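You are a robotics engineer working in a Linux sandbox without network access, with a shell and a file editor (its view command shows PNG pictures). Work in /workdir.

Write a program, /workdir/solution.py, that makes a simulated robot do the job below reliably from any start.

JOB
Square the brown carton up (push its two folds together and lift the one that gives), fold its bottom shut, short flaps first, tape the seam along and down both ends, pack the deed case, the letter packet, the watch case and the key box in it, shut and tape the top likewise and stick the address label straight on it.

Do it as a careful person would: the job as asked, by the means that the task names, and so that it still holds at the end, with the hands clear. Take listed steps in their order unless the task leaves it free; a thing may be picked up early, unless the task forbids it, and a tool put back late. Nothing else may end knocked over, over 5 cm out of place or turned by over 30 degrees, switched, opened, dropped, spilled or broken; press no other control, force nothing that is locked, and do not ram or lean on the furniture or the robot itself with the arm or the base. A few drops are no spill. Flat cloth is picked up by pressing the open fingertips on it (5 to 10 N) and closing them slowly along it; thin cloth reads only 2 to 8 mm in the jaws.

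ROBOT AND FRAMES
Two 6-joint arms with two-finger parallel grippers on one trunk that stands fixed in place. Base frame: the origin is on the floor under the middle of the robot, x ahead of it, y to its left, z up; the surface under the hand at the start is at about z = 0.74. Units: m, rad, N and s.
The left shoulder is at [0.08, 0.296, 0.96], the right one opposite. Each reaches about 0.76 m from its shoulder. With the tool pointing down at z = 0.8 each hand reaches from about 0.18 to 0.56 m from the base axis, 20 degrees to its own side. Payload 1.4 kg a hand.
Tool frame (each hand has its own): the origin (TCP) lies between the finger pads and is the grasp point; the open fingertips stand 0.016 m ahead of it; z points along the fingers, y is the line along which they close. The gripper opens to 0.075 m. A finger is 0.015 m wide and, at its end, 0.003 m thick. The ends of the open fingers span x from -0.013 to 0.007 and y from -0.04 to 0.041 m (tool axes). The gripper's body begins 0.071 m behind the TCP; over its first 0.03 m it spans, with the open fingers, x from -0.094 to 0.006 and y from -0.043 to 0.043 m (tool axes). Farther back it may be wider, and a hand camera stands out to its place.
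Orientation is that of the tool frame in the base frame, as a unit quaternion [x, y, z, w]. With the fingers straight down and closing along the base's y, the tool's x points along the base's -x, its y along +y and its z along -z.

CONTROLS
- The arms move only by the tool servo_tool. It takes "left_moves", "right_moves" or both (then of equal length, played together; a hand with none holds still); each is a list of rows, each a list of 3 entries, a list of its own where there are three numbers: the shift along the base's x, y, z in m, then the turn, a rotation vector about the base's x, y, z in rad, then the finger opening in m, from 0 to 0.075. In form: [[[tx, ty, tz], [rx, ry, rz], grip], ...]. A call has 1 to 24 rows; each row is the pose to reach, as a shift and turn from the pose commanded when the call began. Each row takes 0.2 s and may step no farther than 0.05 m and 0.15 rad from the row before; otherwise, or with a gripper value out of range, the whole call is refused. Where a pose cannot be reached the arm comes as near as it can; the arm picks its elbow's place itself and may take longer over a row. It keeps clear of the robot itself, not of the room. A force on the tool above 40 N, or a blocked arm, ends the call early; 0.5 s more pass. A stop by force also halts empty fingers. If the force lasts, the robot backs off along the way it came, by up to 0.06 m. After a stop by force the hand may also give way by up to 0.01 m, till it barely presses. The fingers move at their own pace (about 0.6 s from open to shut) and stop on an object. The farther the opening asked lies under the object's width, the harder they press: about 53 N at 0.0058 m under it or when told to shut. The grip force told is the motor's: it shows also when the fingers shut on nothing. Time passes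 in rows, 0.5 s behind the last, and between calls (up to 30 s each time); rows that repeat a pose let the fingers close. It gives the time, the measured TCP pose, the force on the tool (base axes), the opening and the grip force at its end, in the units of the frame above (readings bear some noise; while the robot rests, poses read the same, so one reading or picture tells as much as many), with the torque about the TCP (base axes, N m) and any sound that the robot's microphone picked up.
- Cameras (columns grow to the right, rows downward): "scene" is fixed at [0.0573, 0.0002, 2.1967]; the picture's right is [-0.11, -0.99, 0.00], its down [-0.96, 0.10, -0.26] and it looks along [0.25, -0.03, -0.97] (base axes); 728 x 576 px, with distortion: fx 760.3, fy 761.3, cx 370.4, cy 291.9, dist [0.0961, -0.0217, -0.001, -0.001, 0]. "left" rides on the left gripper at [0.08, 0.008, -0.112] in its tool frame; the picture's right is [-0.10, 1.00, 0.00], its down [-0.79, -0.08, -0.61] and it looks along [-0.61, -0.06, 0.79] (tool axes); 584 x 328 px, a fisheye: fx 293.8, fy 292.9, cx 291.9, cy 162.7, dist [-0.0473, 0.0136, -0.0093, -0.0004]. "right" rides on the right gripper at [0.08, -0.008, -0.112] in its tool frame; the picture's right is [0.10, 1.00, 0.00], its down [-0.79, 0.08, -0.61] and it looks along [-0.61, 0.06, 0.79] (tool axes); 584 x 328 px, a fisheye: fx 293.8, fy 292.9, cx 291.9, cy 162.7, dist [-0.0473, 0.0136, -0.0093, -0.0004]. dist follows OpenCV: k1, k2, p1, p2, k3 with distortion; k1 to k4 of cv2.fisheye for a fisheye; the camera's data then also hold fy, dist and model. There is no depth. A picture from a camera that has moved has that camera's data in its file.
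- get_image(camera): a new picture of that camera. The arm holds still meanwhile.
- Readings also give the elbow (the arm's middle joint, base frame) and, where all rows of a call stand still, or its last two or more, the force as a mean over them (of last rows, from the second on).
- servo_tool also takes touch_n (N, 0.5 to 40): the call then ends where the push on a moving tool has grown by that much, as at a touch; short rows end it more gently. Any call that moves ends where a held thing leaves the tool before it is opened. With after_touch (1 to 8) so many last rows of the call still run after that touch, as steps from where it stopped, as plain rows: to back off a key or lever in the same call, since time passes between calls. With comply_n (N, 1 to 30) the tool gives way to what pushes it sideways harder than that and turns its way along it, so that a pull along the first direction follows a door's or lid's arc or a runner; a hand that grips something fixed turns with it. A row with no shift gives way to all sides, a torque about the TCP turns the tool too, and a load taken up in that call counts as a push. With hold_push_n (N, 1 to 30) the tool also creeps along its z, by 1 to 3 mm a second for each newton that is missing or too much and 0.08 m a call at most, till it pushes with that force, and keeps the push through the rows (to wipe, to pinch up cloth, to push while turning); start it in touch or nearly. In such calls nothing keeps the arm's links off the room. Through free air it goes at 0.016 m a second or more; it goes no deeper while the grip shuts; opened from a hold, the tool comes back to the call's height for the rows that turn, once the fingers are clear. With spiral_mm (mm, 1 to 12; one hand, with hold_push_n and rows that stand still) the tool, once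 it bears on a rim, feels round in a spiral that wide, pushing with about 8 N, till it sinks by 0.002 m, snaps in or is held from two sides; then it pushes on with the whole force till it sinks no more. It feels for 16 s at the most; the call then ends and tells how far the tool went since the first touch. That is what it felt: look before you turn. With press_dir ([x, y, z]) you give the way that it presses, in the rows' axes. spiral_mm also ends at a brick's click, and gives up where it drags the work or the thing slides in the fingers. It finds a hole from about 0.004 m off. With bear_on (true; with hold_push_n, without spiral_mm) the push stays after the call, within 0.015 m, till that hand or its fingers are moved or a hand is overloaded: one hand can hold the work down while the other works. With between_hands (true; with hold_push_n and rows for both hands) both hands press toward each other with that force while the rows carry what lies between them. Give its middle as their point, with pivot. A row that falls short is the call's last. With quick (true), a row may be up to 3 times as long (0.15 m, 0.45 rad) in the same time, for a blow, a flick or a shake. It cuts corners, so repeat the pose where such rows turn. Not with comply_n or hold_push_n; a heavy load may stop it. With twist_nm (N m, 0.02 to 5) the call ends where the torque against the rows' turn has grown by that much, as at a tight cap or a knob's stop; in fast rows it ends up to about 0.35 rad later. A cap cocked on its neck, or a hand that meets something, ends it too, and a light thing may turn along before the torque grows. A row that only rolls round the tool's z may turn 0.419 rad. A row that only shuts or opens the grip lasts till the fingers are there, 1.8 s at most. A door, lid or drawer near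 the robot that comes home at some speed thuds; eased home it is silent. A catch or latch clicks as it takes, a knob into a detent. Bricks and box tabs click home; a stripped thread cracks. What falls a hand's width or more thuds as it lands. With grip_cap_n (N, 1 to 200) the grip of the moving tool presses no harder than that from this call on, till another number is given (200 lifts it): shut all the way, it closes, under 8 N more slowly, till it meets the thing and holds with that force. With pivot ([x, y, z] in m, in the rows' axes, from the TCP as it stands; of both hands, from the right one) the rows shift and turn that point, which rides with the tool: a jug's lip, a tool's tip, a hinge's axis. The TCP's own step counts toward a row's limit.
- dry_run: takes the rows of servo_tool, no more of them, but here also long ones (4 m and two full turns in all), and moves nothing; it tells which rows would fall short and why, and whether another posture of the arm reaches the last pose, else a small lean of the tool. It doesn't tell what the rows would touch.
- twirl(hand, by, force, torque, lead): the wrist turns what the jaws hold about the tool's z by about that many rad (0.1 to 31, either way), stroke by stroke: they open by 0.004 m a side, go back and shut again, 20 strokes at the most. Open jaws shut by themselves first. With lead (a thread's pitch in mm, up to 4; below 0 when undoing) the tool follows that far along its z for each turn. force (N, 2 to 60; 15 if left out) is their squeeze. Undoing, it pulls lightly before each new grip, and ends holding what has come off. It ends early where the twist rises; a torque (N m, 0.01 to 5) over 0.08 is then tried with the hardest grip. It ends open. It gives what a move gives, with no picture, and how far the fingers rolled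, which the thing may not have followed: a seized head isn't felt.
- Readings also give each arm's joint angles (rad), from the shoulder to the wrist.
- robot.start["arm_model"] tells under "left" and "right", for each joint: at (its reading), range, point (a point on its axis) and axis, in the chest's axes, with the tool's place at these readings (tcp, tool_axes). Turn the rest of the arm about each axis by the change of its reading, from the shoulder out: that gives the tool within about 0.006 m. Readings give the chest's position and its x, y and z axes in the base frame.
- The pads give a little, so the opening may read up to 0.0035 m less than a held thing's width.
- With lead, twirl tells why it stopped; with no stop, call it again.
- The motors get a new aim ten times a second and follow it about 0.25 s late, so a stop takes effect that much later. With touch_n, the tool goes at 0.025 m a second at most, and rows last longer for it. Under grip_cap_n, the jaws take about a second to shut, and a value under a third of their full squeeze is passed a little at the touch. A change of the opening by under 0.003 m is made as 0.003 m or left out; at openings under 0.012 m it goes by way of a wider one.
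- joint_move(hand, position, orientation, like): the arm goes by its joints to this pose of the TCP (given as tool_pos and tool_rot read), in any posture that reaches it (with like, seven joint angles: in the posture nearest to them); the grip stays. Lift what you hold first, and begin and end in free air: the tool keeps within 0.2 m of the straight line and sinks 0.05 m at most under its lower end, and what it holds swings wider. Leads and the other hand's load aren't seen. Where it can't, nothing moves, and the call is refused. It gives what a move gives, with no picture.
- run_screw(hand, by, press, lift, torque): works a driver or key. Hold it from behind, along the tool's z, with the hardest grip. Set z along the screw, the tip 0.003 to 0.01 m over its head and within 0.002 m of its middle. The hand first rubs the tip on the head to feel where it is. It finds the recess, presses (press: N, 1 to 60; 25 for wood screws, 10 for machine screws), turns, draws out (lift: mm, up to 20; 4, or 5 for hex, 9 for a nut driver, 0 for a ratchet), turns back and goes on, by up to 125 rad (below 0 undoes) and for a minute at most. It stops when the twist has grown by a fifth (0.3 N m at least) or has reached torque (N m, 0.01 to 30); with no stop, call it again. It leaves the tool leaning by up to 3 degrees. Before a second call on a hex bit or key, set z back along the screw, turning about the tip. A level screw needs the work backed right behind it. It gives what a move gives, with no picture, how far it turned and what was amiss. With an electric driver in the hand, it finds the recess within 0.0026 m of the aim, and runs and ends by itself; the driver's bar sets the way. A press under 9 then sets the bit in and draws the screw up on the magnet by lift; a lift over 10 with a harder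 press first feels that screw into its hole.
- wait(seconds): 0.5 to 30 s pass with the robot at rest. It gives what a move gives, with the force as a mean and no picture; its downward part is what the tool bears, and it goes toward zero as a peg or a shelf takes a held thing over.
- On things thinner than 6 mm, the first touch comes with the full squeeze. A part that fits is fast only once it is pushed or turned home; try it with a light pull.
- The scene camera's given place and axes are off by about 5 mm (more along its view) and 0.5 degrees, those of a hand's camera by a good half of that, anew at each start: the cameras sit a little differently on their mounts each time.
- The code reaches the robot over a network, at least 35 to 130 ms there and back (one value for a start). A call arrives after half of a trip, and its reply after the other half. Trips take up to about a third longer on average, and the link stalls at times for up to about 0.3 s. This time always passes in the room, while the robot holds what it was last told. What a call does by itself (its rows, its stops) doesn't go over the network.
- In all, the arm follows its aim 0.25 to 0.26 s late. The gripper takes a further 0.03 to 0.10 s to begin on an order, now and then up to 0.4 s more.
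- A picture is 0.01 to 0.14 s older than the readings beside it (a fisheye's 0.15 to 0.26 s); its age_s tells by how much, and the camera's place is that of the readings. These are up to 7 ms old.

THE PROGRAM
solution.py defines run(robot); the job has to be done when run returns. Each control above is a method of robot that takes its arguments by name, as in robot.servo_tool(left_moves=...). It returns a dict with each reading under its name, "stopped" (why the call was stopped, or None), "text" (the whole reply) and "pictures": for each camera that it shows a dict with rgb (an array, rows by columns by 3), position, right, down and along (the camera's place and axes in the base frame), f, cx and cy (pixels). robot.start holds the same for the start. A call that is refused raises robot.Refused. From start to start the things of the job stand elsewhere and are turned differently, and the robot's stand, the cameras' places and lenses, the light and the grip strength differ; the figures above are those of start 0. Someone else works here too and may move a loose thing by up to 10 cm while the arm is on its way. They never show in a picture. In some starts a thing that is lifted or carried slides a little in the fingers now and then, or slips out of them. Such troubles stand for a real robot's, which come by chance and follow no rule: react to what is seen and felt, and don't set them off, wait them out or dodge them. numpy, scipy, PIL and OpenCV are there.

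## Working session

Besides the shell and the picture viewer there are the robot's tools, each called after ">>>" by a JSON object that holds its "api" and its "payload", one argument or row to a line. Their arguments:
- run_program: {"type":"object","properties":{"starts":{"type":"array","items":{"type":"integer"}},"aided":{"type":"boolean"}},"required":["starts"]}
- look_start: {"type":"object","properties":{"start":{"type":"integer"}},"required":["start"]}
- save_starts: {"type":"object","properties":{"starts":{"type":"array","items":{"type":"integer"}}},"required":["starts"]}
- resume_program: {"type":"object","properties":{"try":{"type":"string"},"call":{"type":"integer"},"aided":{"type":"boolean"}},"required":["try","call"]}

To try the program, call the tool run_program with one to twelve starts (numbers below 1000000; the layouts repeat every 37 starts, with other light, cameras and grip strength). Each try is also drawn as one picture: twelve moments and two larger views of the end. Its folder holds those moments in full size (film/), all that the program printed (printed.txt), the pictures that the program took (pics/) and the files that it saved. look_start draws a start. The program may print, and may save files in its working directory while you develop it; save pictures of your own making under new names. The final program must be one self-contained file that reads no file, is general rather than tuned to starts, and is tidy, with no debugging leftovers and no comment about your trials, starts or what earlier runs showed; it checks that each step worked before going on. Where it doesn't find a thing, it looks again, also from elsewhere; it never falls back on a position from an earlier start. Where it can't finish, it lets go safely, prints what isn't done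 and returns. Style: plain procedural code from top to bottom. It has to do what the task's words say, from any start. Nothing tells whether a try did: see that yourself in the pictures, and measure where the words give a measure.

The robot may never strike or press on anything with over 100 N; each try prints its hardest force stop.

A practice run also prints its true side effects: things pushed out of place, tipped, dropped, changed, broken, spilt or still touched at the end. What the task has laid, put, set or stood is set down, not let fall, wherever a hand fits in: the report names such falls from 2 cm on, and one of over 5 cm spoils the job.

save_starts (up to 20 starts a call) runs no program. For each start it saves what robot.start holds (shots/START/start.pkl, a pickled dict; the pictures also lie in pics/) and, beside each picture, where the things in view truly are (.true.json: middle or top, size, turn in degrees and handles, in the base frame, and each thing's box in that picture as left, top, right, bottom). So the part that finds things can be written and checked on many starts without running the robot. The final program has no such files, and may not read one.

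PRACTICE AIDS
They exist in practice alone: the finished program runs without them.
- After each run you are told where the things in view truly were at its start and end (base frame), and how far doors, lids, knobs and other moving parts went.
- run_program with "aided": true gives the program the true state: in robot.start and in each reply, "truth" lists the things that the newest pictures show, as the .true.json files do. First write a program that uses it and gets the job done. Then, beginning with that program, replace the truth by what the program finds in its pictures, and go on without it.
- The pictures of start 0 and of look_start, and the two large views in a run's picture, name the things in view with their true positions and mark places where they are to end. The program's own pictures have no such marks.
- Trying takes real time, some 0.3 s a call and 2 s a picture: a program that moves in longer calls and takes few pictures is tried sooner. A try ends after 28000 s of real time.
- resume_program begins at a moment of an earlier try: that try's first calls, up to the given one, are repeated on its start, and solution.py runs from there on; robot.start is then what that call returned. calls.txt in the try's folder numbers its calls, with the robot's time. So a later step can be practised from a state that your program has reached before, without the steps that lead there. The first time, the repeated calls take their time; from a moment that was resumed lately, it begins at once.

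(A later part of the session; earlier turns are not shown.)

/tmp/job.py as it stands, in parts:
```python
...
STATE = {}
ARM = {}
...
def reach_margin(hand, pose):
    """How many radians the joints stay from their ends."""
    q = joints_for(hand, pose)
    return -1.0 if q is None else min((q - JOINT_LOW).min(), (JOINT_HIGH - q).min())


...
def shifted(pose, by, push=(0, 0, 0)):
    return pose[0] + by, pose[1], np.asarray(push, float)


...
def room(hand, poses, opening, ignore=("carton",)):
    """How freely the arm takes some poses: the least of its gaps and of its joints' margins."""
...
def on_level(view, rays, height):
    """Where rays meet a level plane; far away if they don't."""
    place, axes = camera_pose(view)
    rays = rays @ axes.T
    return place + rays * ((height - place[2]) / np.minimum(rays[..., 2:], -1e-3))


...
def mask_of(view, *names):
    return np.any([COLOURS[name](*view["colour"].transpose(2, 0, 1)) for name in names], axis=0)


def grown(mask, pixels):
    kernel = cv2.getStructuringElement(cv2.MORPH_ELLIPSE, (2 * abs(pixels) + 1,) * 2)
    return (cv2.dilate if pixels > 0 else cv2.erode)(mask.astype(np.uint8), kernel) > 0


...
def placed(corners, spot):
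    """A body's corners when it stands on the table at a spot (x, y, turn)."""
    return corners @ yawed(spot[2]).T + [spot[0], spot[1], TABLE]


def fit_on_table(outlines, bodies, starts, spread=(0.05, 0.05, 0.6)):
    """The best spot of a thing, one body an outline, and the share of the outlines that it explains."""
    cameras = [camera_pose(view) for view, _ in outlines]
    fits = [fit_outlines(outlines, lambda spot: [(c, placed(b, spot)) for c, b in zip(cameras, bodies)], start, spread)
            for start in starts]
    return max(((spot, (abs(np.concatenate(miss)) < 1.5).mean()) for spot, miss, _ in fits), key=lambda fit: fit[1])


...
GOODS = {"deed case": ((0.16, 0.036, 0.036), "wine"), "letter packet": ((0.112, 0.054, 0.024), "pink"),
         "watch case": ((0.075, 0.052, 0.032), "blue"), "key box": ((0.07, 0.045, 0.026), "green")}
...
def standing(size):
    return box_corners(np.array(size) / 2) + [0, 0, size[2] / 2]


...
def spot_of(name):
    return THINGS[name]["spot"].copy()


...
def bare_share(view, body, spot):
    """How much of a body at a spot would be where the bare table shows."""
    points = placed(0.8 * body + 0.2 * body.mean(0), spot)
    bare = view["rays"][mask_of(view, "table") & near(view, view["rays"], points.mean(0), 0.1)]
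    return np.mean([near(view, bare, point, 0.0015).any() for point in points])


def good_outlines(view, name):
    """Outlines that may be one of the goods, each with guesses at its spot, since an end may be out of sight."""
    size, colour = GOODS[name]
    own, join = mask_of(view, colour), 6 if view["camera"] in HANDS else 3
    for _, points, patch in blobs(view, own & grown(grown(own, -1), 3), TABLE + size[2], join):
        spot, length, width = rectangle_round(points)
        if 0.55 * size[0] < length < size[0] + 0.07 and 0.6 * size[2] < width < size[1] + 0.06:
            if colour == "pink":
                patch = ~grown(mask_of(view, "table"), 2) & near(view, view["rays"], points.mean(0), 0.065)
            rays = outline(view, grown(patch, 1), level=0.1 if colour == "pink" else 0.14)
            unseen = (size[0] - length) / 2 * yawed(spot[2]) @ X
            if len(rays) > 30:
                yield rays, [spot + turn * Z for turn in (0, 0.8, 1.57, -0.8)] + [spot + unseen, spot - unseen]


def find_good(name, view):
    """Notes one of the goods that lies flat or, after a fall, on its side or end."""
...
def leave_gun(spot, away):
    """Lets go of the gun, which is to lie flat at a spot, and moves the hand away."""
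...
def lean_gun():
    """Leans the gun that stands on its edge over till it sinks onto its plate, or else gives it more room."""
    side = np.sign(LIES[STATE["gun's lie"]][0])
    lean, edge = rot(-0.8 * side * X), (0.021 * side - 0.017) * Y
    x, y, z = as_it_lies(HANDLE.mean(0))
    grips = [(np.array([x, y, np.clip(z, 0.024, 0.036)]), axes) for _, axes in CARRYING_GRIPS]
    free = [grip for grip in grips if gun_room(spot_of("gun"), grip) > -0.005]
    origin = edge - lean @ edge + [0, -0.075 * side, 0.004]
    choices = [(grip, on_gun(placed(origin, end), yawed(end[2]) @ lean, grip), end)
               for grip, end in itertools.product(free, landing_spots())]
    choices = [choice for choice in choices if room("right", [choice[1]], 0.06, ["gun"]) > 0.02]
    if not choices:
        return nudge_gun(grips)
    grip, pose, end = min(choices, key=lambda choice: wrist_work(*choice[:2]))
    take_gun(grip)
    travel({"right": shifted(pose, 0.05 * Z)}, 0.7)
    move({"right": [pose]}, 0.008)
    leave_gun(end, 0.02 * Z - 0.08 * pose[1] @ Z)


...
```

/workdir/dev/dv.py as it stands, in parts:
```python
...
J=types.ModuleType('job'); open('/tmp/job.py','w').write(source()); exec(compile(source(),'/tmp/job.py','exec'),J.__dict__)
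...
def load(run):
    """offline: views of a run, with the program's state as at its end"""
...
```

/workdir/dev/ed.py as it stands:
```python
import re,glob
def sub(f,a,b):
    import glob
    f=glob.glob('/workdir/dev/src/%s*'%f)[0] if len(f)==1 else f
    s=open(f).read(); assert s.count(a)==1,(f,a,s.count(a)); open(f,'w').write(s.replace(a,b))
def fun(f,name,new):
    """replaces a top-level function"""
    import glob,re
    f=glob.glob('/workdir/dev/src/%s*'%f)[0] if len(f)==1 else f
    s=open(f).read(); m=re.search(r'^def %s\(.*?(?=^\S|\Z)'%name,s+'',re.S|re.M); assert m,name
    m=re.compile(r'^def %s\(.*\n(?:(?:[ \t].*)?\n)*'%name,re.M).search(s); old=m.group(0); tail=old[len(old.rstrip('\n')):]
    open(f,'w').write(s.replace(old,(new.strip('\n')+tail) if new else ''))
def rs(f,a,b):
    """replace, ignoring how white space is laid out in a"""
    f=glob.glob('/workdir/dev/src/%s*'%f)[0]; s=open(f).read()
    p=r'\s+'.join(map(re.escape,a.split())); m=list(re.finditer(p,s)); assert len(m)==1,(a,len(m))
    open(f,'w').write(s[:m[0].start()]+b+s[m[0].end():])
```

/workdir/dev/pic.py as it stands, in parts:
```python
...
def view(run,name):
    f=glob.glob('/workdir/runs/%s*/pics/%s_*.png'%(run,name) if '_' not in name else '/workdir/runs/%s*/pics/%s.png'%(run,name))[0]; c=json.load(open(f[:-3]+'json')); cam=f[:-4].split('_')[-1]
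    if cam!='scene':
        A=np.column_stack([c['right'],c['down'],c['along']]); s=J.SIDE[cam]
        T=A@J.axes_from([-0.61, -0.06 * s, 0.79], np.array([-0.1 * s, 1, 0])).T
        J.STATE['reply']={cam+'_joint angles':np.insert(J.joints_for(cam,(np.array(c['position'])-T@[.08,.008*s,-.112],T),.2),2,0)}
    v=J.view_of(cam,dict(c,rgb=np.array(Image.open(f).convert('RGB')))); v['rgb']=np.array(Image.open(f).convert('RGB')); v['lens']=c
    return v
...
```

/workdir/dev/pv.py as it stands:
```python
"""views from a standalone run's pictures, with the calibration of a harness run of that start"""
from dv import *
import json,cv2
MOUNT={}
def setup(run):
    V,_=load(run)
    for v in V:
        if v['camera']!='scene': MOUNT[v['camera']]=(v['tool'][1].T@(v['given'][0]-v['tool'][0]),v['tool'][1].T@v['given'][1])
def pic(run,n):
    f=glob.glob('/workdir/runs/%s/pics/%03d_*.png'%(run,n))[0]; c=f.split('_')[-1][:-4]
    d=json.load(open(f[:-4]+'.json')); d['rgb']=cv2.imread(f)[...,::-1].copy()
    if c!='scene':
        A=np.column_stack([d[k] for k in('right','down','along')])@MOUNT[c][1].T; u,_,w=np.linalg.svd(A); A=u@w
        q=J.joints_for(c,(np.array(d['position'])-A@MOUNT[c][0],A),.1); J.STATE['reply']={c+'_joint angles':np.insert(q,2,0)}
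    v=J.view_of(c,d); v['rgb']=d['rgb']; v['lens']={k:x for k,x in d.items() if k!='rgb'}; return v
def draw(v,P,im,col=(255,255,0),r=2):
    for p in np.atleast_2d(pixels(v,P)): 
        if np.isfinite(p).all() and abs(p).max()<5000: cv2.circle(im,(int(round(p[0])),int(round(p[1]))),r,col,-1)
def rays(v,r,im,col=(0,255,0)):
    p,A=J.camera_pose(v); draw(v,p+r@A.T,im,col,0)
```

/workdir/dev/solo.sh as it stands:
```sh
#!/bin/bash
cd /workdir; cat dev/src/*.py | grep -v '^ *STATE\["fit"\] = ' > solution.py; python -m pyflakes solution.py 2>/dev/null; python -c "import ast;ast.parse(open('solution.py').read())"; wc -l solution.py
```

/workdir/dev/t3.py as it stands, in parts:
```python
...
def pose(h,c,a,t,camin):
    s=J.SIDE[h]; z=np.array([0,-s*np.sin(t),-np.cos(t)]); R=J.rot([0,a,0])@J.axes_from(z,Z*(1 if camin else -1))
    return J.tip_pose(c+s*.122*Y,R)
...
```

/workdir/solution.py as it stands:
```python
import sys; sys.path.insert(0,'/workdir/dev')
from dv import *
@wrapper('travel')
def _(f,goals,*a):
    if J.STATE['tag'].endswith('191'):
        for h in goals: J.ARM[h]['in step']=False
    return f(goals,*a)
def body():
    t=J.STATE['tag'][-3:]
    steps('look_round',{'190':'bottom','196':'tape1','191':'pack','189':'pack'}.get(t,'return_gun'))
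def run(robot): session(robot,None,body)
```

>>> {"api": "run_program", "payload": {
  "starts": [189,191,196,190],
  "aided": true
}}

```text
start 189: the program ran to its end; ended at 834 s after 510 calls; force stops 0; side effects: none; picture: runs/168_start189/film.png
truly, at the start (base frame, m): brown carton middle [0.475, 0.04, 0.742], turned -90.0 degrees; deed case middle [0.449, -0.537, 0.758], turned 128.0 degrees; brown carton inside top [0.43, 0.04, 0.823], turned -90.0 degrees; letter packet middle [0.463, 0.424, 0.752], turned -90.0 degrees; watch case middle [0.558, 0.398, 0.756], turned 126.0 degrees; key box middle [0.33, 0.316, 0.753], turned 23.0 degrees; address label middle [0.59, 0.28, 0.815], turned -90.0 degrees; red tape gun middle [0.504, -0.348, 0.769], turned 5.0 degrees; brown carton right bottom flap middle [0.388, -0.16, 0.745], turned to -0.0 degrees (shut 90.0, open 0.0); brown carton back bottom flap middle [0.384, -0.12, 0.751], turned to 0.0 degrees (shut 90.0, open 0.0); brown carton back wall middle [0.475, -0.12, 0.751], turned to 178.0 degrees (shut 90.0, open 0.0)
truly, at the end (base frame, m): brown carton middle [0.315, -0.005, 0.792], turned 89.0 degrees; deed case middle [0.434, 0.023, 0.765], turned -91.0 degrees; letter packet middle [0.368, -0.018, 0.759], turned 90.0 degrees; watch case middle [0.366, -0.011, 0.788], turned -78.0 degrees; key box middle [0.433, -0.006, 0.796], turned -90.0 degrees; address label middle [0.59, 0.28, 0.815], turned -90.0 degrees; red tape gun middle [0.431, -0.504, 0.769], turned 44.0 degrees
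truly, parts that move: brown carton right bottom flap turns from 90 (shut) to 0 (open) degrees: -0 at the start, -0 to 170.4 on the way, 90 at the end; brown carton back bottom flap turns from 90 (shut) to 0 (open) degrees: 0 at the start, -2.9 to 90.3 on the way, 90.3 at the end; brown carton back wall turns from 90 (shut) to 0 (open) degrees: 178 at the start, 86.7 to 178 on the way, 91.8 at the end; brown carton left bottom flap turns from 90 (shut) to 0 (open) degrees: 0 at the start, -11.1 to 97.4 on the way, 90 at the end; brown carton left wall turns from 90 (shut) to 0 (open) degrees: 2 at the start, 2 to 93.3 on the way, 88.2 at the end; brown carton front bottom flap turns from 90 (shut) to 0 (open) degrees: 0 at the start, -1.2 to 90.3 on the way, 90.2 at the end; brown carton left top flap turns from 90 (shut) to 0 (open) degrees: 0 at the start, -0.9 to 0 on the way, -0.9 at the end; brown carton front top flap turns from 90 (shut) to 0 (open) degrees: 0 at the start, -4.4 to 2.8 on the way, 0.5 at the end
  !! t116 move_gun a thing has slipped out of the right hand move_gun:1809 shift_gun:1789 put_gun:1582 travel:401 send:240
  !! t140 move_gun a thing has slipped out of the right hand move_gun:1809 shift_gun:1789 put_gun:1582 travel:401 send:240
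  !! t334 tape_once a thing has slipped out of the right hand tape_once:1853 travel:401 send:240
  !! t362 tape_once there is no free way for the arm tape_once:1842 move_gun:1802 park:422 travel:396
  !! t707 pack_one the letter packet is gone pack_one:2130 take_good:1956 expect:998
# END t834

start 191: the program ran to its end; ended at 757 s after 508 calls; force stops 0; side effects: none; picture: runs/168_start191/film.png
truly, at the start (base frame, m): brown carton middle [0.491, -0.001, 0.742], turned -72.0 degrees; deed case middle [0.507, -0.527, 0.758], turned -158.0 degrees; brown carton inside top [0.448, -0.014, 0.823], turned -72.0 degrees; letter packet middle [0.335, 0.188, 0.752], turned -64.0 degrees; watch case middle [0.513, 0.419, 0.756], turned 107.0 degrees; key box middle [0.455, 0.288, 0.753], turned 99.0 degrees; address label middle [0.63, 0.279, 0.815], turned -112.0 degrees; brown carton left bottom flap middle [0.395, 0.011, 0.748], turned to 0.0 degrees (shut 90.0, open 0.0); brown carton front bottom flap middle [0.404, -0.029, 0.742], turned to 0.0 degrees (shut 90.0, open 0.0); brown carton back bottom flap middle [0.453, -0.181, 0.751], turned to 0.0 degrees (shut 90.0, open 0.0); brown carton left wall middle [0.478, 0.038, 0.748], turned to 2.0 degrees (shut 90.0, open 0.0); brown carton back wall middle [0.54, -0.153, 0.751], turned to 178.0 degrees (shut 90.0, open 0.0); brown carton left top flap middle [0.562, 0.064, 0.748], turned to 0.0 degrees (shut 90.0, open 0.0); brown carton front top flap middle [0.578, 0.027, 0.742], turned to 0.0 degrees (shut 90.0, open 0.0); brown carton back top flap middle [0.627, -0.125, 0.751], turned to 0.0 degrees (shut 90.0, open 0.0)
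truly, at the end (base frame, m): brown carton middle [0.32, -0.002, 0.792], turned 89.0 degrees; deed case middle [0.44, 0.025, 0.765], turned 90.0 degrees; letter packet middle [0.374, -0.007, 0.759], turned -90.0 degrees; watch case middle [0.374, -0.004, 0.788], turned -90.0 degrees; key box middle [0.439, -0.004, 0.796], turned 90.0 degrees; address label middle [0.63, 0.279, 0.815], turned -112.0 degrees; red tape gun middle [0.424, -0.501, 0.769], turned 44.0 degrees
truly, parts that move: brown carton left bottom flap turns from 90 (shut) to 0 (open) degrees: 0 at the start, -10.8 to 97.1 on the way, 90 at the end; brown carton front bottom flap turns from 90 (shut) to 0 (open) degrees: 0 at the start, -1.5 to 90.3 on the way, 90.2 at the end; brown carton back bottom flap turns from 90 (shut) to 0 (open) degrees: 0 at the start, -2.7 to 90.3 on the way, 90.3 at the end; brown carton left wall turns from 90 (shut) to 0 (open) degrees: 2 at the start, 2 to 93.6 on the way, 88 at the end; brown carton back wall turns from 90 (shut) to 0 (open) degrees: 178 at the start, 86.4 to 178 on the way, 92 at the end; brown carton left top flap turns from 90 (shut) to 0 (open) degrees: 0 at the start, -0.8 to 0 on the way, -0.8 at the end; brown carton front top flap turns from 90 (shut) to 0 (open) degrees: 0 at the start, -2.9 to 2.1 on the way, 0.6 at the end; brown carton back top flap turns from 90 (shut) to 0 (open) degrees: 0 at the start, -0.3 to 1.7 on the way, -0.3 at the end
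# END t757

start 196: the program ran to its end; ended at 534 s after 304 calls; force stops 0; side effects: none; picture: runs/168_start196/film.png
truly, at the start (base frame, m): brown carton middle [0.374, 0.173, 0.742], turned -84.0 degrees; deed case middle [0.646, -0.389, 0.758], turned 168.0 degrees; brown carton inside top [0.33, 0.168, 0.823], turned -84.0 degrees; letter packet middle [0.379, 0.392, 0.752], turned 106.0 degrees; watch case middle [0.39, 0.554, 0.756], turned -64.0 degrees; key box middle [0.496, 0.358, 0.753], turned -74.0 degrees; address label middle [0.597, 0.359, 0.815], turned -109.0 degrees; brown carton back bottom flap middle [0.3, 0.004, 0.751], turned to 0.0 degrees (shut 90.0, open 0.0); brown carton back wall middle [0.391, 0.014, 0.751], turned to 178.0 degrees (shut 90.0, open 0.0); brown carton front bottom flap middle [0.284, 0.163, 0.742], turned to 0.0 degrees (shut 90.0, open 0.0); brown carton left bottom flap middle [0.283, 0.204, 0.748], turned to 0.0 degrees (shut 90.0, open 0.0); brown carton left wall middle [0.37, 0.213, 0.748], turned to 2.0 degrees (shut 90.0, open 0.0); brown carton back top flap middle [0.482, 0.023, 0.751], turned to 0.0 degrees (shut 90.0, open 0.0); brown carton left top flap middle [0.457, 0.222, 0.748], turned to 0.0 degrees (shut 90.0, open 0.0); brown carton front top flap middle [0.465, 0.182, 0.742], turned to 0.0 degrees (shut 90.0, open 0.0); label feeder middle [0.622, 0.35, 0.777], turned -109.0 degrees
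truly, at the end (base frame, m): brown carton middle [0.489, -0.001, 0.871], turned 91.0 degrees; deed case middle [0.558, -0.429, 0.758], turned -125.0 degrees; brown carton inside top [0.408, -0.003, 0.916], turned 91.0 degrees; letter packet middle [0.379, 0.392, 0.752], turned 106.0 degrees; watch case middle [0.39, 0.554, 0.756], turned -64.0 degrees; key box middle [0.496, 0.358, 0.753], turned -74.0 degrees; address label middle [0.597, 0.359, 0.815], turned -109.0 degrees; brown carton left wall middle [0.41, -0.121, 0.871], turned to 87.6 degrees (shut 90.0, open 0.0); brown carton left bottom flap middle [0.411, -0.08, 0.918], turned to 90.0 degrees (shut 90.0, open 0.0); brown carton left top flap middle [0.41, -0.122, 0.784], turned to -0.9 degrees (shut 90.0, open 0.0); brown carton front bottom flap middle [0.449, -0.002, 0.922], turned to 90.3 degrees (shut 90.0, open 0.0); brown carton back bottom flap middle [0.366, 0.003, 0.922], turned to 90.3 degrees (shut 90.0, open 0.0); brown carton back wall middle [0.326, 0.002, 0.871], turned to 92.4 degrees (shut 90.0, open 0.0); brown carton back top flap middle [0.326, 0.002, 0.78], turned to 0.6 degrees (shut 90.0, open 0.0); brown carton front top flap middle [0.489, -0.001, 0.78], turned to 0.6 degrees (shut 90.0, open 0.0); brown carton right bottom flap middle [0.404, 0.082, 0.912], turned to 99.0 degrees (shut 90.0, open 0.0)
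truly, parts that move: brown carton back bottom flap turns from 90 (shut) to 0 (open) degrees: 0 at the start, -2.8 to 90.3 on the way, 90.3 at the end; brown carton back wall turns from 90 (shut) to 0 (open) degrees: 178 at the start, 87.7 to 178 on the way, 92.4 at the end; brown carton front bottom flap turns from 90 (shut) to 0 (open) degrees: 0 at the start, -0.4 to 90.3 on the way, 90.3 at the end; brown carton left bottom flap turns from 90 (shut) to 0 (open) degrees: 0 at the start, -10.8 to 100 on the way, 90 at the end; brown carton left wall turns from 90 (shut) to 0 (open) degrees: 2 at the start, 2 to 92.3 on the way, 87.6 at the end; brown carton back top flap turns from 90 (shut) to 0 (open) degrees: 0 at the start, 0 to 7.4 on the way, 0.6 at the end; brown carton left top flap turns from 90 (shut) to 0 (open) degrees: 0 at the start, -0.9 to 0 on the way, -0.9 at the end; brown carton front top flap turns from 90 (shut) to 0 (open) degrees: 0 at the start, -7.8 to 2.4 on the way, 0.6 at the end
  !! t321 tape_once the tape does not run along the seam tape_once:1856 lay_strip:1655
# END t534

start 190: the program ran to its end; ended at 251 s after 154 calls; force stops 0; side effects: cp carton back bottom is still touched; cp carton front bottom is still touched; picture: runs/168_start190/film.png
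truly, at the start (base frame, m): brown carton middle [0.324, 0.049, 0.742], turned -73.0 degrees; deed case middle [0.342, -0.482, 0.758], turned -20.0 degrees; brown carton inside top [0.281, 0.036, 0.823], turned -73.0 degrees; letter packet middle [0.328, 0.337, 0.752], turned 70.0 degrees; watch case middle [0.454, 0.481, 0.756], turned -164.0 degrees; key box middle [0.46, 0.266, 0.753], turned -80.0 degrees; address label middle [0.559, 0.338, 0.815], turned -99.0 degrees; brown carton front bottom flap middle [0.236, 0.023, 0.742], turned to 0.0 degrees (shut 90.0, open 0.0); brown carton left bottom flap middle [0.228, 0.062, 0.748], turned to 0.0 degrees (shut 90.0, open 0.0); brown carton back bottom flap middle [0.283, -0.13, 0.751], turned to 0.0 degrees (shut 90.0, open 0.0); brown carton left wall middle [0.312, 0.088, 0.748], turned to 2.0 degrees (shut 90.0, open 0.0); brown carton back wall middle [0.37, -0.104, 0.751], turned to 178.0 degrees (shut 90.0, open 0.0); brown carton front top flap middle [0.411, 0.076, 0.742], turned to 0.0 degrees (shut 90.0, open 0.0); brown carton left top flap middle [0.396, 0.113, 0.748], turned to 0.0 degrees (shut 90.0, open 0.0); brown carton back top flap middle [0.457, -0.077, 0.751], turned to 0.0 degrees (shut 90.0, open 0.0); label feeder middle [0.585, 0.334, 0.777], turned -99.0 degrees
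truly, at the end (base frame, m): brown carton middle [0.33, 0.003, 0.871], turned -92.0 degrees; deed case middle [0.342, -0.482, 0.758], turned -20.0 degrees; brown carton inside top [0.412, 0.0, 0.916], turned -92.0 degrees; letter packet middle [0.328, 0.337, 0.752], turned 70.0 degrees; watch case middle [0.454, 0.481, 0.756], turned -164.0 degrees; key box middle [0.46, 0.267, 0.753], turned -81.0 degrees; address label middle [0.559, 0.338, 0.815], turned -99.0 degrees; brown carton left bottom flap middle [0.414, 0.079, 0.918], turned to 90.0 degrees (shut 90.0, open 0.0); brown carton left wall middle [0.417, 0.12, 0.871], turned to 88.5 degrees (shut 90.0, open 0.0); brown carton right bottom flap middle [0.41, -0.083, 0.911], turned to 99.7 degrees (shut 90.0, open 0.0); brown carton front bottom flap middle [0.371, 0.002, 0.922], turned to 90.2 degrees (shut 90.0, open 0.0); brown carton back bottom flap middle [0.453, -0.005, 0.922], turned to 90.3 degrees (shut 90.0, open 0.0); brown carton right wall middle [0.408, -0.124, 0.871], turned to 88.5 degrees (shut 90.0, open 0.0); brown carton back wall middle [0.494, -0.007, 0.871], turned to 91.5 degrees (shut 90.0, open 0.0); brown carton left top flap middle [0.417, 0.121, 0.784], turned to -0.9 degrees (shut 90.0, open 0.0); brown carton front top flap middle [0.331, 0.003, 0.78], turned to 0.8 degrees (shut 90.0, open 0.0)
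truly, parts that move: brown carton front bottom flap turns from 90 (shut) to 0 (open) degrees: 0 at the start, -0.5 to 90.3 on the way, 90.2 at the end; brown carton left bottom flap turns from 90 (shut) to 0 (open) degrees: 0 at the start, -10.5 to 98.1 on the way, 90 at the end; brown carton back bottom flap turns from 90 (shut) to 0 (open) degrees: 0 at the start, -3 to 90.3 on the way, 90.3 at the end; brown carton left wall turns from 90 (shut) to 0 (open) degrees: 2 at the start, 2 to 92.3 on the way, 88.5 at the end; brown carton back wall turns from 90 (shut) to 0 (open) degrees: 178 at the start, 87.7 to 178 on the way, 91.5 at the end; brown carton front top flap turns from 90 (shut) to 0 (open) degrees: 0 at the start, -0.7 to 2 on the way, 0.8 at the end; brown carton left top flap turns from 90 (shut) to 0 (open) degrees: 0 at the start, -0.9 to 0.1 on the way, -0.9 at the end; brown carton back top flap turns from 90 (shut) to 0 (open) degrees: 0 at the start, 0 to 1.3 on the way, 1.2 at the end
# END t251
```

```bash
cd /workdir; grep -h "JM\|NOTE\|STOP" runs/168_start190/log.txt; echo; grep "JM" runs/168_start191/log.txt | awk 'NR%4==0' | cut -c1-90; grep -c JM runs/168_start191/log.txt; grep "refused\|NOTE" runs/168_start191/log.txt | head; echo; grep -c JM runs/168_start196/log.txt; sed -n '/# make_room/,/# square_up/p;/t334/,+30p' runs/168_start189/log.txt | cut -c1-170
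```

```text
   JM t9 r [-0.  0. -0.] [-0.  0. -0.] 0.8s  0.075
   JM t28 l [-0. -0. -1.] [-1. -0. -2.] 0.8s  0.075
   JM t46 l [-1. -1. -1.] [ 0.  1. -0.] 0.8s  0.075
   JM t62 r [ 0.  1. -0.] [-1.  1. -1.] 0.9s  0.075
   JM t84 r [-0.  0. -2.] [ 0. -0. -0.] 0.8s  0.075
   JM t102 r [-1.  0.  1.] [-1.  0.  1.] 0.8s  0.075
   JM t138 r [-0. -1. -0.] [-0. -1. -0.] 0.8s  0.0481
   JM t166 r [-0. -1. -0.] [-0. -1. -0.] 0.7s  0.0481
   JM t190 r [0. 0. 0.] [-0.  0.  0.] 0.7s  0.0599
   JM t196 r [-0.  0.  0.] [-0.  0.  0.] 0.7s  0.0599
   JM t214 r [-0. -1. -0.] [-0. -1. -0.] 0.7s  0.0298
   JM t260 l [ 0. -0. -1.] [ 0. -0. -0.] 0.7s  0.0502
   JM t344 r [ 1. -1.  0.] [ 0. -0. -0.] 0.7s  0.0496
   JM t403 r [-4. -5. -5.] [-6. -5. -6.] 0.8s held 0.0219
   JM t426 l [-0. -1.  0.] [-0.  1.  0.] 0.7s  0.0
   JM t464 l [ 0. -0. -1.] [-0.  0. -1.] 0.7s  0.0
   JM t491 r [-2.  2.  1.] [-0. -0.  0.] 0.7s  0.06
   JM t554 l [ 0. -0. -1.] [ 0. -0. -1.] 0.8s  0.05
   JM t571 l [ 3. -0. -1.] [ 1.  0. -0.] 0.8s  0.0
   JM t590 r [ 0.  0. -0.] [ 0.  0. -0.] 0.8s  0.0
   JM t610 r [ 1. -0.  0.] [ 1. -0.  0.] 0.7s  0.0
   JM t651 l [ 1. -0. -1.] [-0.  0. -1.] 0.8s  0.075
   JM t703 l [ 0.  0. -1.] [-0.  1. -1.] 0.8s held 0.0519
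   JM t753 l [-0. -1. -0.] [-1. -1. -1.] 0.8s  0.0553
99
   NOTE t396 heard: snap
   NOTE t538 heard: snap

0
# make_room t74
  find deed case scene [ 0.452 -0.531 -0.893] 1.00 err (array([3., 6.]), 1)
  take deed case r [ 0.452 -0.531 -0.893] [0.   0.45 0.   0.   0.  ] room 0.019 
  find deed case right [ 0.451 -0.539 -0.896] 0.89 err (array([ 2., -2.]), 1)
   jaws 0.0351
   ends [(803, 0), (161, 0)] True
  aside deed case [ 0.452 -0.531 -0.892] [ 0.54  -0.625 -0.893]
  find gun scene [ 0.508 -0.339  0.124] 0.92 err None
  find gun right [ 0.509 -0.348  0.082] 0.63 err (array([ 5., -0.]), 0)
   jaws 0.0218
   STOP t116 row 5 (right hand): the held thing left the tool put_gun:1582 _:7 travel:401 send:228 l [-0. -1. -1.] F[-0.1, -0.6, -1.4]<-[-0.4, -0.2, -0.3] r* [ -36. -113.
  !! t116 move_gun a thing has slipped out of the right hand move_gun:1809 shift_gun:1789 put_gun:1582 travel:401 send:240
   JM t128 l [-1. -1.  0.] [-0. -0. -0.] 0.8s  0.0751
   JM t129 r [ 1. -1. -0.] [ 1. -0. -0.] 0.7s  0.02
  find gun scene [ 0.494 -0.41   0.425] 0.90 err None
  find gun right [ 0.497 -0.417  0.389] 0.57 err (array([6., 1.]), -1)
   jaws 0.022
   STOP t140 row 5 (right hand): the held thing left the tool put_gun:1582 _:7 travel:401 send:228 l [-0. -0. -0.] F[-0.4, -0.4, -0.5]<-[-0.2, -0.4, 0.3] r* [-55. -89.  -
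  !! t140 move_gun a thing has slipped out of the right hand move_gun:1809 shift_gun:1789 put_gun:1582 travel:401 send:240
   JM t151 l [-0. -0.  0.] [-0. -0.  0.] 0.7s  0.0751
   JM t152 r [ 1. -0.  1.] [ 0.  0. -0.] 0.8s  0.02
  find gun scene [ 0.463 -0.479  0.548] 0.90 err (array([4., 9.]), 1)
  find gun right [ 0.466 -0.486  0.516] 0.62 err (array([7., 2.]), 0)
   jaws 0.0218
  find gun scene [ 0.423 -0.507  0.711] 0.88 err (array([4., 8.]), 1)
# square_up t173
   STOP t334 row 12 (right hand): the held thing left the tool pe_once:1853 _:7 travel:401 send:228 l [ 10. -20.  20.] F[0.1, 1.2, 6.3]<-[0.0, 1.1, 18.8] r* [-66. 141. 13
   NOTE t334 heard: thud
  !! t334 tape_once a thing has slipped out of the right hand tape_once:1853 travel:401 send:240
   JM t343 r [-1. -0.  0.] [-0. -0.  0.] 0.7s  0.02
  find gun scene [ 0.394 -0.476  1.392] 0.69 err None
  find gun right [ 0.393 -0.478  1.41 ] 0.65 err (array([-14.,   7.]), -1)
   jaws 0.034
   WARN {('r', 'ik'): (-0.217, 3, 4)} 65 tape_once:1842 move_gun:1807 lean_gun:1780 leave_gun:1575
  !! t362 tape_once there is no free way for the arm tape_once:1842 move_gun:1802 park:422 travel:396
  find gun scene [ 0.402 -0.343  0.345] 0.81 err None
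  find gun right [ 0.403 -0.351  0.297] 0.57 err (array([5., 1.]), -1)
   jaws 0.0218
  find gun scene [ 0.425 -0.506  0.714] 0.85 err None
  carton t392 88 [ 0.416 -0.003 -0.007] 0.76 [ 0.906  0.77  11.124 16.378] true ([0.416, -0.005, 0.916], -92.0) lb 90 rb 98 fb 90 bb 90 ft -4 bt 5
  find gun scene [ 0.425 -0.506  0.714] 0.86 err None
  find gun right [ 0.423 -0.508  0.743] 0.70 err (array([2., 6.]), 3)
   jaws 0.0218
  grip (array([ 0.189, -0.037,  0.001, -0.004]), np.float64(0.9286280729579699), 1261)
  roll (-0.148, -0.052) err 1 0 1 true x  [-1.2, -1.0, -4.4] False
  roll (-0.135, -0.052) err 3 -0 4 true x  [-0.3, -7.6, -2.6] True
  roll (-0.135, -0.014) err 4 -0 3 true x  [-1.0, -5.8, -5.6] True
  grip (array([ 0.192, -0.036,  0.   , -0.004]), np.float64(0.9267139479905437), 1269)
  roll (-0.103, 0.012) err -6 -5 -6 true x  [-0.4, -1.7, 5.1] True
  roll (-0.012, 0.012) err 1 -2 1 true x  [-0.3, -1.5, 6.1] True
   JM t435 l [-1.  4. -4.] [-0. -0. -0.] 0.7s  0.0502
  roll (0.105, 0.012) err 1 3 2 true x  [0.1, -1.4, 5.1] True
   NOTE t442 heard: snap
  carton t458 90 [ 0.412 -0.002 -0.031] 0.98 [  0.57    0.739   7.134 200.   ] true ([0.411, -0.004, 0.916], -92.0)
  share scene tape 1.00
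  share right tape 1.00
  carton t462 90 [ 0.412 -0.003 -0.032] 0.98 [  0.574   0.735   7.158 200.   ] true ([0.411, -0.004, 0.916], -92.0) lb 90 rb 98 fb 90 bb 90 bt 1
```

```bash
cd /workdir && grep -B14 -A22 '!! t321' runs/168_start196/log.txt | cut -c1-170; echo; sed -n '/# pack/,$p' runs/168_start189/log.txt | grep -v "carton t\|share" | cut -c1-150
```

```text
  carton t279 89 [ 0.409  0.002 -0.064] 0.92 [ 0.983  0.79  11.979 19.137] true ([0.411, 0.005, 0.916], -92.0) lb 90 rb 99 fb 90 bb 90
  find gun scene None  err False
  find gun scene [ 0.418 -0.457  1.162] 0.89 err None
  find gun right [ 0.424 -0.455  1.189] 0.57 err (array([3., 4.]), 2)
   jaws 0.0218
  grip (array([ 0.205, -0.032,  0.002,  0.001]), np.float64(0.9613492621222769), 1423)
  roll (-0.148, -0.052) err 3 0 2 true x  [-0.7, -0.6, -4.5] False
  roll (-0.135, -0.052) err 3 5 6 true x  [0.3, -5.8, -5.1] False
  roll (-0.135, -0.014) err 5 2 4 true x  [-0.6, -6.5, -6.1] True
  grip (array([ 0.205, -0.032,  0.   ,  0.001]), np.float64(0.9559834938101788), 1454)
  roll (-0.103, 0.012) err -5 -3 -5 true x  [0.1, -0.6, 4.3] True
   NOTE t318 heard: snap, rip, rip
  roll (-0.012, 0.012) err -0 -5 -0 true x  [-0.3, -1.3, 5.6] False
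   NOTE t321 heard: snap
  !! t321 tape_once the tape does not run along the seam tape_once:1856 lay_strip:1655
  carton t336 89 [ 0.417  0.002 -0.075] 0.70 [ 0.917  0.872 12.078 19.964] true ([0.418, 0.005, 0.916], -93.0) lb 90 rb 99 fb 90 bb 90 ft -5
  find gun scene [ 0.418 -0.453  1.203] 0.90 err (array([-3.,  2.]), 1)
  find gun right [ 0.425 -0.449  1.205] 0.73 err (array([4., 6.]), 1)
   jaws 0.0218
  grip (array([ 0.203, -0.031,  0.002,  0.001]), np.float64(0.9494268374915711), 1483)
  roll (-0.148, -0.052) err 1 1 2 true x  [-0.4, -0.7, -4.5] False
  roll (-0.135, -0.052) err 4 5 8 true x  [-1.1, -6.1, -4.0] True
  roll (-0.135, -0.014) err 4 1 4 true x  [-0.3, -7.1, -4.8] True
  grip (array([ 0.204, -0.03 ,  0.001,  0.001]), np.float64(0.9619823489477257), 1473)
  roll (-0.103, 0.012) err -5 -4 -6 true x  [-0.4, 0.0, 6.3] True
  roll (-0.012, 0.012) err -1 -4 -1 true x  [-0.2, -2.0, 5.3] True
  roll (0.105, 0.012) err 0 1 2 true x  [-1.3, -1.5, 6.1] True
   NOTE t383 heard: snap
  carton t398 90 [ 0.409  0.004 -0.077] 0.92 [  0.743   0.968   9.946 200.   ] true ([0.411, 0.006, 0.916], -93.0)
  share scene tape 1.00
  share right tape 1.00
  carton t403 90 [ 0.408  0.004 -0.067] 1.00 [  0.759   1.19    8.734 200.   ] true ([0.411, 0.006, 0.916], -93.0) lb 90 rb 99 fb 90 bb 90 bt 2
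  carton t409 90 [ 0.409  0.002 -0.065] 0.99 [  0.762   1.232   9.449 200.   ] true ([0.411, 0.006, 0.916], -93.0) lb 90 rb 99 fb 90 bb 90
  carton t418 90 [0.456 0.002 0.826] 0.96 [  0.973   0.951   6.936 200.   ] true ([0.456, 0.004, 0.916], -43.0) lb 90 rb 99 fb 90 bb 90
  carton t426 90 [0.454 0.003 0.823] 0.98 [  0.751   0.804   6.894 200.   ] true ([0.456, 0.004, 0.916], -43.0) lb 90 rb 99 fb 90 bb 90 bt 1
  carton t436 90 [0.456 0.004 2.385] 0.92 [  0.744   0.772   8.303 200.   ] true ([0.455, 0.0, 0.916], 47.0) lb 90 rb 99 fb 90 bb 90 bt 1
  carton t444 90 [0.456 0.004 2.386] 0.94 [  0.695   0.771   7.381 200.   ] true ([0.455, 0.0, 0.916], 47.0) lb 90 rb 99 fb 90 bb 90

# pack t628
  find deed case scene [ 0.54  -0.614 -0.883] 0.99 err (array([2., 8.]), 1)
  find deed case scene [ 0.54  -0.614 -0.883] 0.99 err (array([2., 8.]), 1)
  take deed case r [ 0.54  -0.614 -0.883] [ 0.    0.2  -0.06  0.    0.  ] room 0.018 
  find deed case right [ 0.543 -0.622 -0.879] 0.75 err (array([ 5., -0.]), 2)
   jaws 0.0353
   ends [(343, 0), (107, 0)] True
  aside deed case [ 0.54  -0.614 -0.883] [ 0.565 -0.35  -0.883]
  find deed case scene None  err False
  find deed case scene [ 0.563 -0.345 -0.938] 0.84 err (array([1., 5.]), -1)
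  take deed case r [ 0.563 -0.345 -0.938] [ 0.     0.2   -0.007  0.     0.   ] room 0.019 
  find deed case right [ 0.564 -0.352 -0.909] 0.88 err (array([ 2., -2.]), 1)
   jaws 0.0353
   ends [(616, 0), (166, 0)] True
  find letter packet scene [0.462 0.427 1.576] 0.84 err (array([-1.,  3.]), 0)
  take letter packet l [0.462 0.427 1.576] [ 0.     0.2    0.016  0.    -0.2  ] room 0.017 
  find letter packet left None  err False
  find letter packet scene None  err False
  !! t707 pack_one the letter packet is gone pack_one:2130 take_good:1956 expect:998
  find letter packet scene None  err False
  find letter packet scene [0.462 0.427 1.576] 0.85 err (array([-1.,  3.]), 0)
  take letter packet l [0.462 0.427 1.576] [ 0.     0.2    0.016  0.    -0.2  ] room 0.017 
  find letter packet left None  err False
  find letter packet scene None  err False
   jaws 0.0554
   ends [(644, 0), (276, 0)] True
  find watch case scene [ 0.557  0.401 -0.942] 1.00 err (array([-1.,  3.]), 0)
  take watch case l [ 0.557  0.401 -0.942] [ 3.142  0.2    0.021 -0.2   -0.2  ] room 0.014 
  find watch case left [ 0.554  0.405 -0.982] 0.72 err (array([-4.,  7.]), -2)
   jaws 0.0585
   ends [(348, 0), (556, 0)] True
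  find key box scene [0.33  0.318 0.419] 0.99 err (array([-0.,  2.]), 1)
  take key box l [0.33  0.318 0.419] [0.    0.2   0.021 0.    0.   ] room 0.019 
  find key box left [0.328 0.323 0.412] 0.82 err (array([-2.,  7.]), 1)
   jaws 0.0441
   ends [(545, 0), (361, 0)] True
  find deed case scene None  err False
  find letter packet scene None  err False
  find watch case scene None  err False
  find key box scene None  err False
   left out []
# END t834
```

```bash
cd /workdir && cat > /tmp/a.py <<'E'
import sys; sys.path.insert(0,'/workdir/dev')
from pv import *
V,_=load('168_start189'); n='letter packet'; ims=[]
for v in V:
  if v['camera']=='left' and 700<v['t']<725 and v['arm']['left']['opening']>.07:
    r=J.find_good(n,v); print(v['t'],r,J.STATE['fit'])
    im=v['rgb'].copy()
    for o in J.good_outlines(v,n):
        rays(v,o[0],im); b=J.standing(J.GOODS[n][0]); s,sh=J.fit_on_table([(v,o[0])],[b],o[1],(.02,.02,.6)); print(s,sh,J.bare_share(v,b,s)); draw(v,J.placed(b,s),im)
    m=v['rgb'].copy(); m[J.mask_of(v,'pink')]=(255,255,0); ims.append(np.hstack([im,m]))
cv2.imwrite('/workdir/v/a.png',np.vstack(ims)[...,::-1])
E
python3 /tmp/a.py
```

```text
706.9 False 0.4064039408866995
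[0.458 0.435 1.579] 0.4064039408866995 0.0
722.9 False 0.4119318181818182
[0.457 0.434 1.571] 0.4119318181818182 0.0
```

View /workdir/v/a.png

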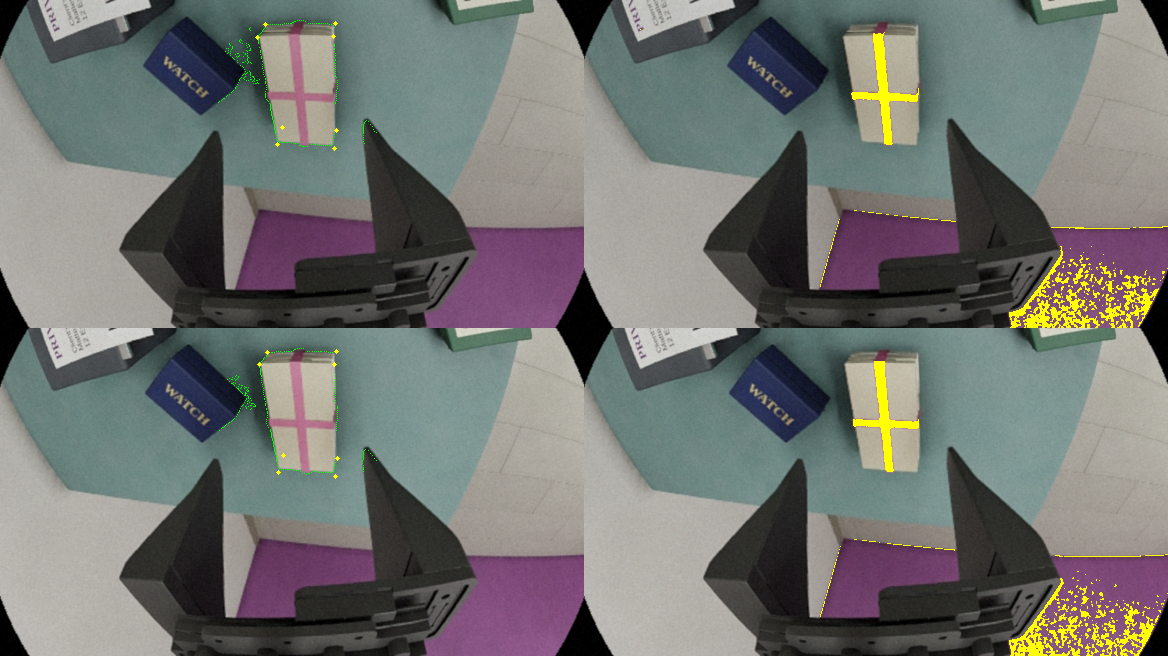

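```bash
cd /workdir && cat > /tmp/l.py <<'E'
import sys; sys.path.insert(0,'/workdir/dev')
from dv import *
n='letter packet'; out={'s':[],'h':[]}
for run in sys.argv[1:]:
    V=load(run)[0]; c=0
    for i,v in enumerate(V):
        t={x['name']:x for x in v['truth'] or []}.get(n)
        if not t or v['t']<70 or t['centre'][2]>.755: continue
        J.ARM.update(v['arm'])
        if v['camera']=='scene':
            c+=1
            if c>2: continue
        elif v['arm'][v['camera']]['opening']<.074 or np.linalg.norm(J.on_level(v,np.array([0,-.2,1.]),.76)[:2]-t['centre'][:2])>.085: continue
        J.STATE['size',n]=J.GOODS[n][0]; ok=J.find_good(n,v)
        out['s' if v['camera']=='scene' else 'h'].append('%.2f/%s'%(J.STATE['fit'],ok and round(1000*np.linalg.norm(J.spot_of(n)[:2]-t['centre'][:2]))))
for k in out: print(k,*out[k])
E
R="168_start189 168_start191 161_start176 161_start179 161_start181 161_start184 161_start185"; python3 /tmp/l.py $R; python3 - <<'E'
import sys; sys.path.insert(0,'dev')
from ed import *
sub('d','''patch = ~grown(mask_of(view, "table"), 2) & near''','''patch = grown(view["colour"][..., 0] > 0.1, -2) & near''')
sub('g','''    choices = [choice for choice in choices if room("right", [choice[1]], 0.06, ["gun"]) > 0.02]''','''    choices = [(grip, pose, end) for grip, pose, end in choices if room("right", [pose], 0.06, ["gun"]) > 0.02
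               and reach_margin("right", shifted(pose, 0.02 * Z - 0.06 * pose[1] @ Z)) > 0]''')
sub('g','''leave_gun(end, 0.02 * Z - 0.08 * pose[1] @ Z)''','''leave_gun(end, 0.02 * Z - 0.06 * pose[1] @ Z)''')
E
python3 /tmp/l.py $R; cat dev/gunmc.py
```

```text
s 0.85/3 0.86/3 0.75/5 0.74/4 0.00/False 0.00/False 0.00/False 0.00/False 0.92/7 0.95/7 0.76/3 0.76/3 0.67/5 0.67/5
h 0.41/False 0.41/False 0.62/7 0.64/8 0.71/2 0.66/4 0.70/4 0.71/6 0.91/12 0.73/6 0.76/3 0.60/2 0.50/7 0.51/4 0.56/4
s 0.99/3 1.00/3 0.75/5 0.75/4 0.00/False 0.00/False 0.00/False 0.00/False 0.92/7 0.95/7 0.78/3 0.76/3 0.68/5 0.68/5
h 0.71/12 0.67/12 0.62/7 0.71/8 0.93/2 0.81/4 0.71/4 0.76/6 0.91/12 0.74/6 0.76/3 0.69/2 0.58/7 0.49/4 0.58/4
"""kinematic check of move_gun from random landings"""
import sys,time; sys.path.insert(0,'/workdir/dev')
import types,glob,pickle,copy,numpy as np
np.set_printoptions(precision=3,suppress=True,linewidth=170)
J=types.ModuleType('job'); exec(''.join(open(f).read() for f in sorted(glob.glob('/workdir/dev/src/*.py'))),J.__dict__)
acts=[]
for n in('park','locate','travel','move','play','set_opening','expect','look_from'): setattr(J,n,lambda *a,**k:None)
J.opening_of=lambda h:np.ptp(J.as_it_lies(J.HANDLE)[:,1])
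tg=J.take_gun; J.take_gun=lambda g:(acts.append(sys._getframe(1).f_code.co_name[:4]),tg(g))
def drag(ways,*a):
    f=sys._getframe(1); l=f.f_locals
    if 'by' in l:
        s=l['start']; p=J.placed(.045*J.X,s); e=np.r_[(p-J.yawed(s[2]+l['by'])@J.X*.045)[:2],s[2]+l['by']]; J.note_gun(e); acts.append('swing%+.1f'%l['by'])
    else:
        J.note_gun(l['end']) if l['name']=='gun' else J.note(l['name'],l['end'],J.THINGS[l['name']]['body']); acts.append('draw '+l['name'][:3])
J.drag=drag
rng=np.random.default_rng(int(sys.argv[2]) if sys.argv[2:] else 0); cks=sorted(glob.glob('/workdir/dev/ck/1[45]*_bottom.pkl')); bad=0; N=int(sys.argv[1]); lens=[]
for i in range(N):
    ck=cks[rng.integers(len(cks))]; a,b,c,t=pickle.load(open(ck,'rb')); J.STATE.clear(); J.STATE.update(a); J.ARM.update(b); J.THINGS.clear(); J.THINGS.update(c)
    J.STATE["gun's lie"]=lie=str(rng.choice(list(J.LIES),p=[.55,.25,.1,.1]))
    while 1:
        s=np.array([rng.uniform(.28,.6),rng.uniform(-.58,-.2),rng.normal(.8,1.)]); J.note_gun(s)
        if J.within_table(J.placed(J.ROLL.mean(0),s))>.03 and J.clearance('gun',s,J.boxes_but('gun'))>-.006: break
    acts.clear()
    try: J.move_gun(J.STATE["gun's stand"],['right']); lens.append(len(acts))
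    except J.Trouble as e:
        bad+=1; print(i,ck[16:23],lie,s,J.spot_of('gun'),str(e)[8:20],' '.join(acts).replace('draw gun','d'),[n[:4] for n,t in J.THINGS.items() if n!='gun' and J.clearance('gun',J.spot_of('gun'),t['boxes'])<.03])
print(bad,N,np.bincount(lens))
```

```bash
cd /workdir && sed -i 's/p=\[.55,.25,.1,.1\]/p=eval(sys.argv[3]) if sys.argv[3:] else [.55,.25,.08,.1,.02]/; s/J.STATE.update(a); J.ARM/J.STATE.update(a); J.STATE["missed skews"]=[]; J.ARM/' dev/gunmc.py; (time python3 dev/gunmc.py 60 1 '[0,0,.3,.5,.2]') 2>&1 | tail -12 & (cd /workdir; python3 dev/gunmc.py 40 2 '[0,0,.3,.5,.2]' | tail -8); wait
```

```text
11 150_147 rolled back [ 0.282 -0.524  0.097] [ 0.387 -0.455  0.097] does not lie d d d d d d d ['deed']
12 158_164 on its back [ 0.46  -0.287  2.672] [ 0.485 -0.33   2.672] does not lie d d d d d d d ['deed']
2 40 [ 0  0 29  7  2]
4 150_147 on its back [ 0.293 -0.379 -0.848] [ 0.407 -0.49   0.052] does not lie d swing+0.9 d d d d d []
35 150_147 rolled back [ 0.404 -0.451 -0.115] [ 0.429 -0.494 -0.115] does not lie d d d d d d d ['deed']
2 60 [ 0  0 41 16  1]

real	0m30.324s
user	0m29.828s
sys	0m0.068s
```

```bash
cd /workdir && python3 dev/wrapl.py; dev/solo.sh; awk 'length>120' solution.py; rm -rf /tmp/src_169; cp -r dev/src /tmp/src_169
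```

```text
2380 solution.py
```

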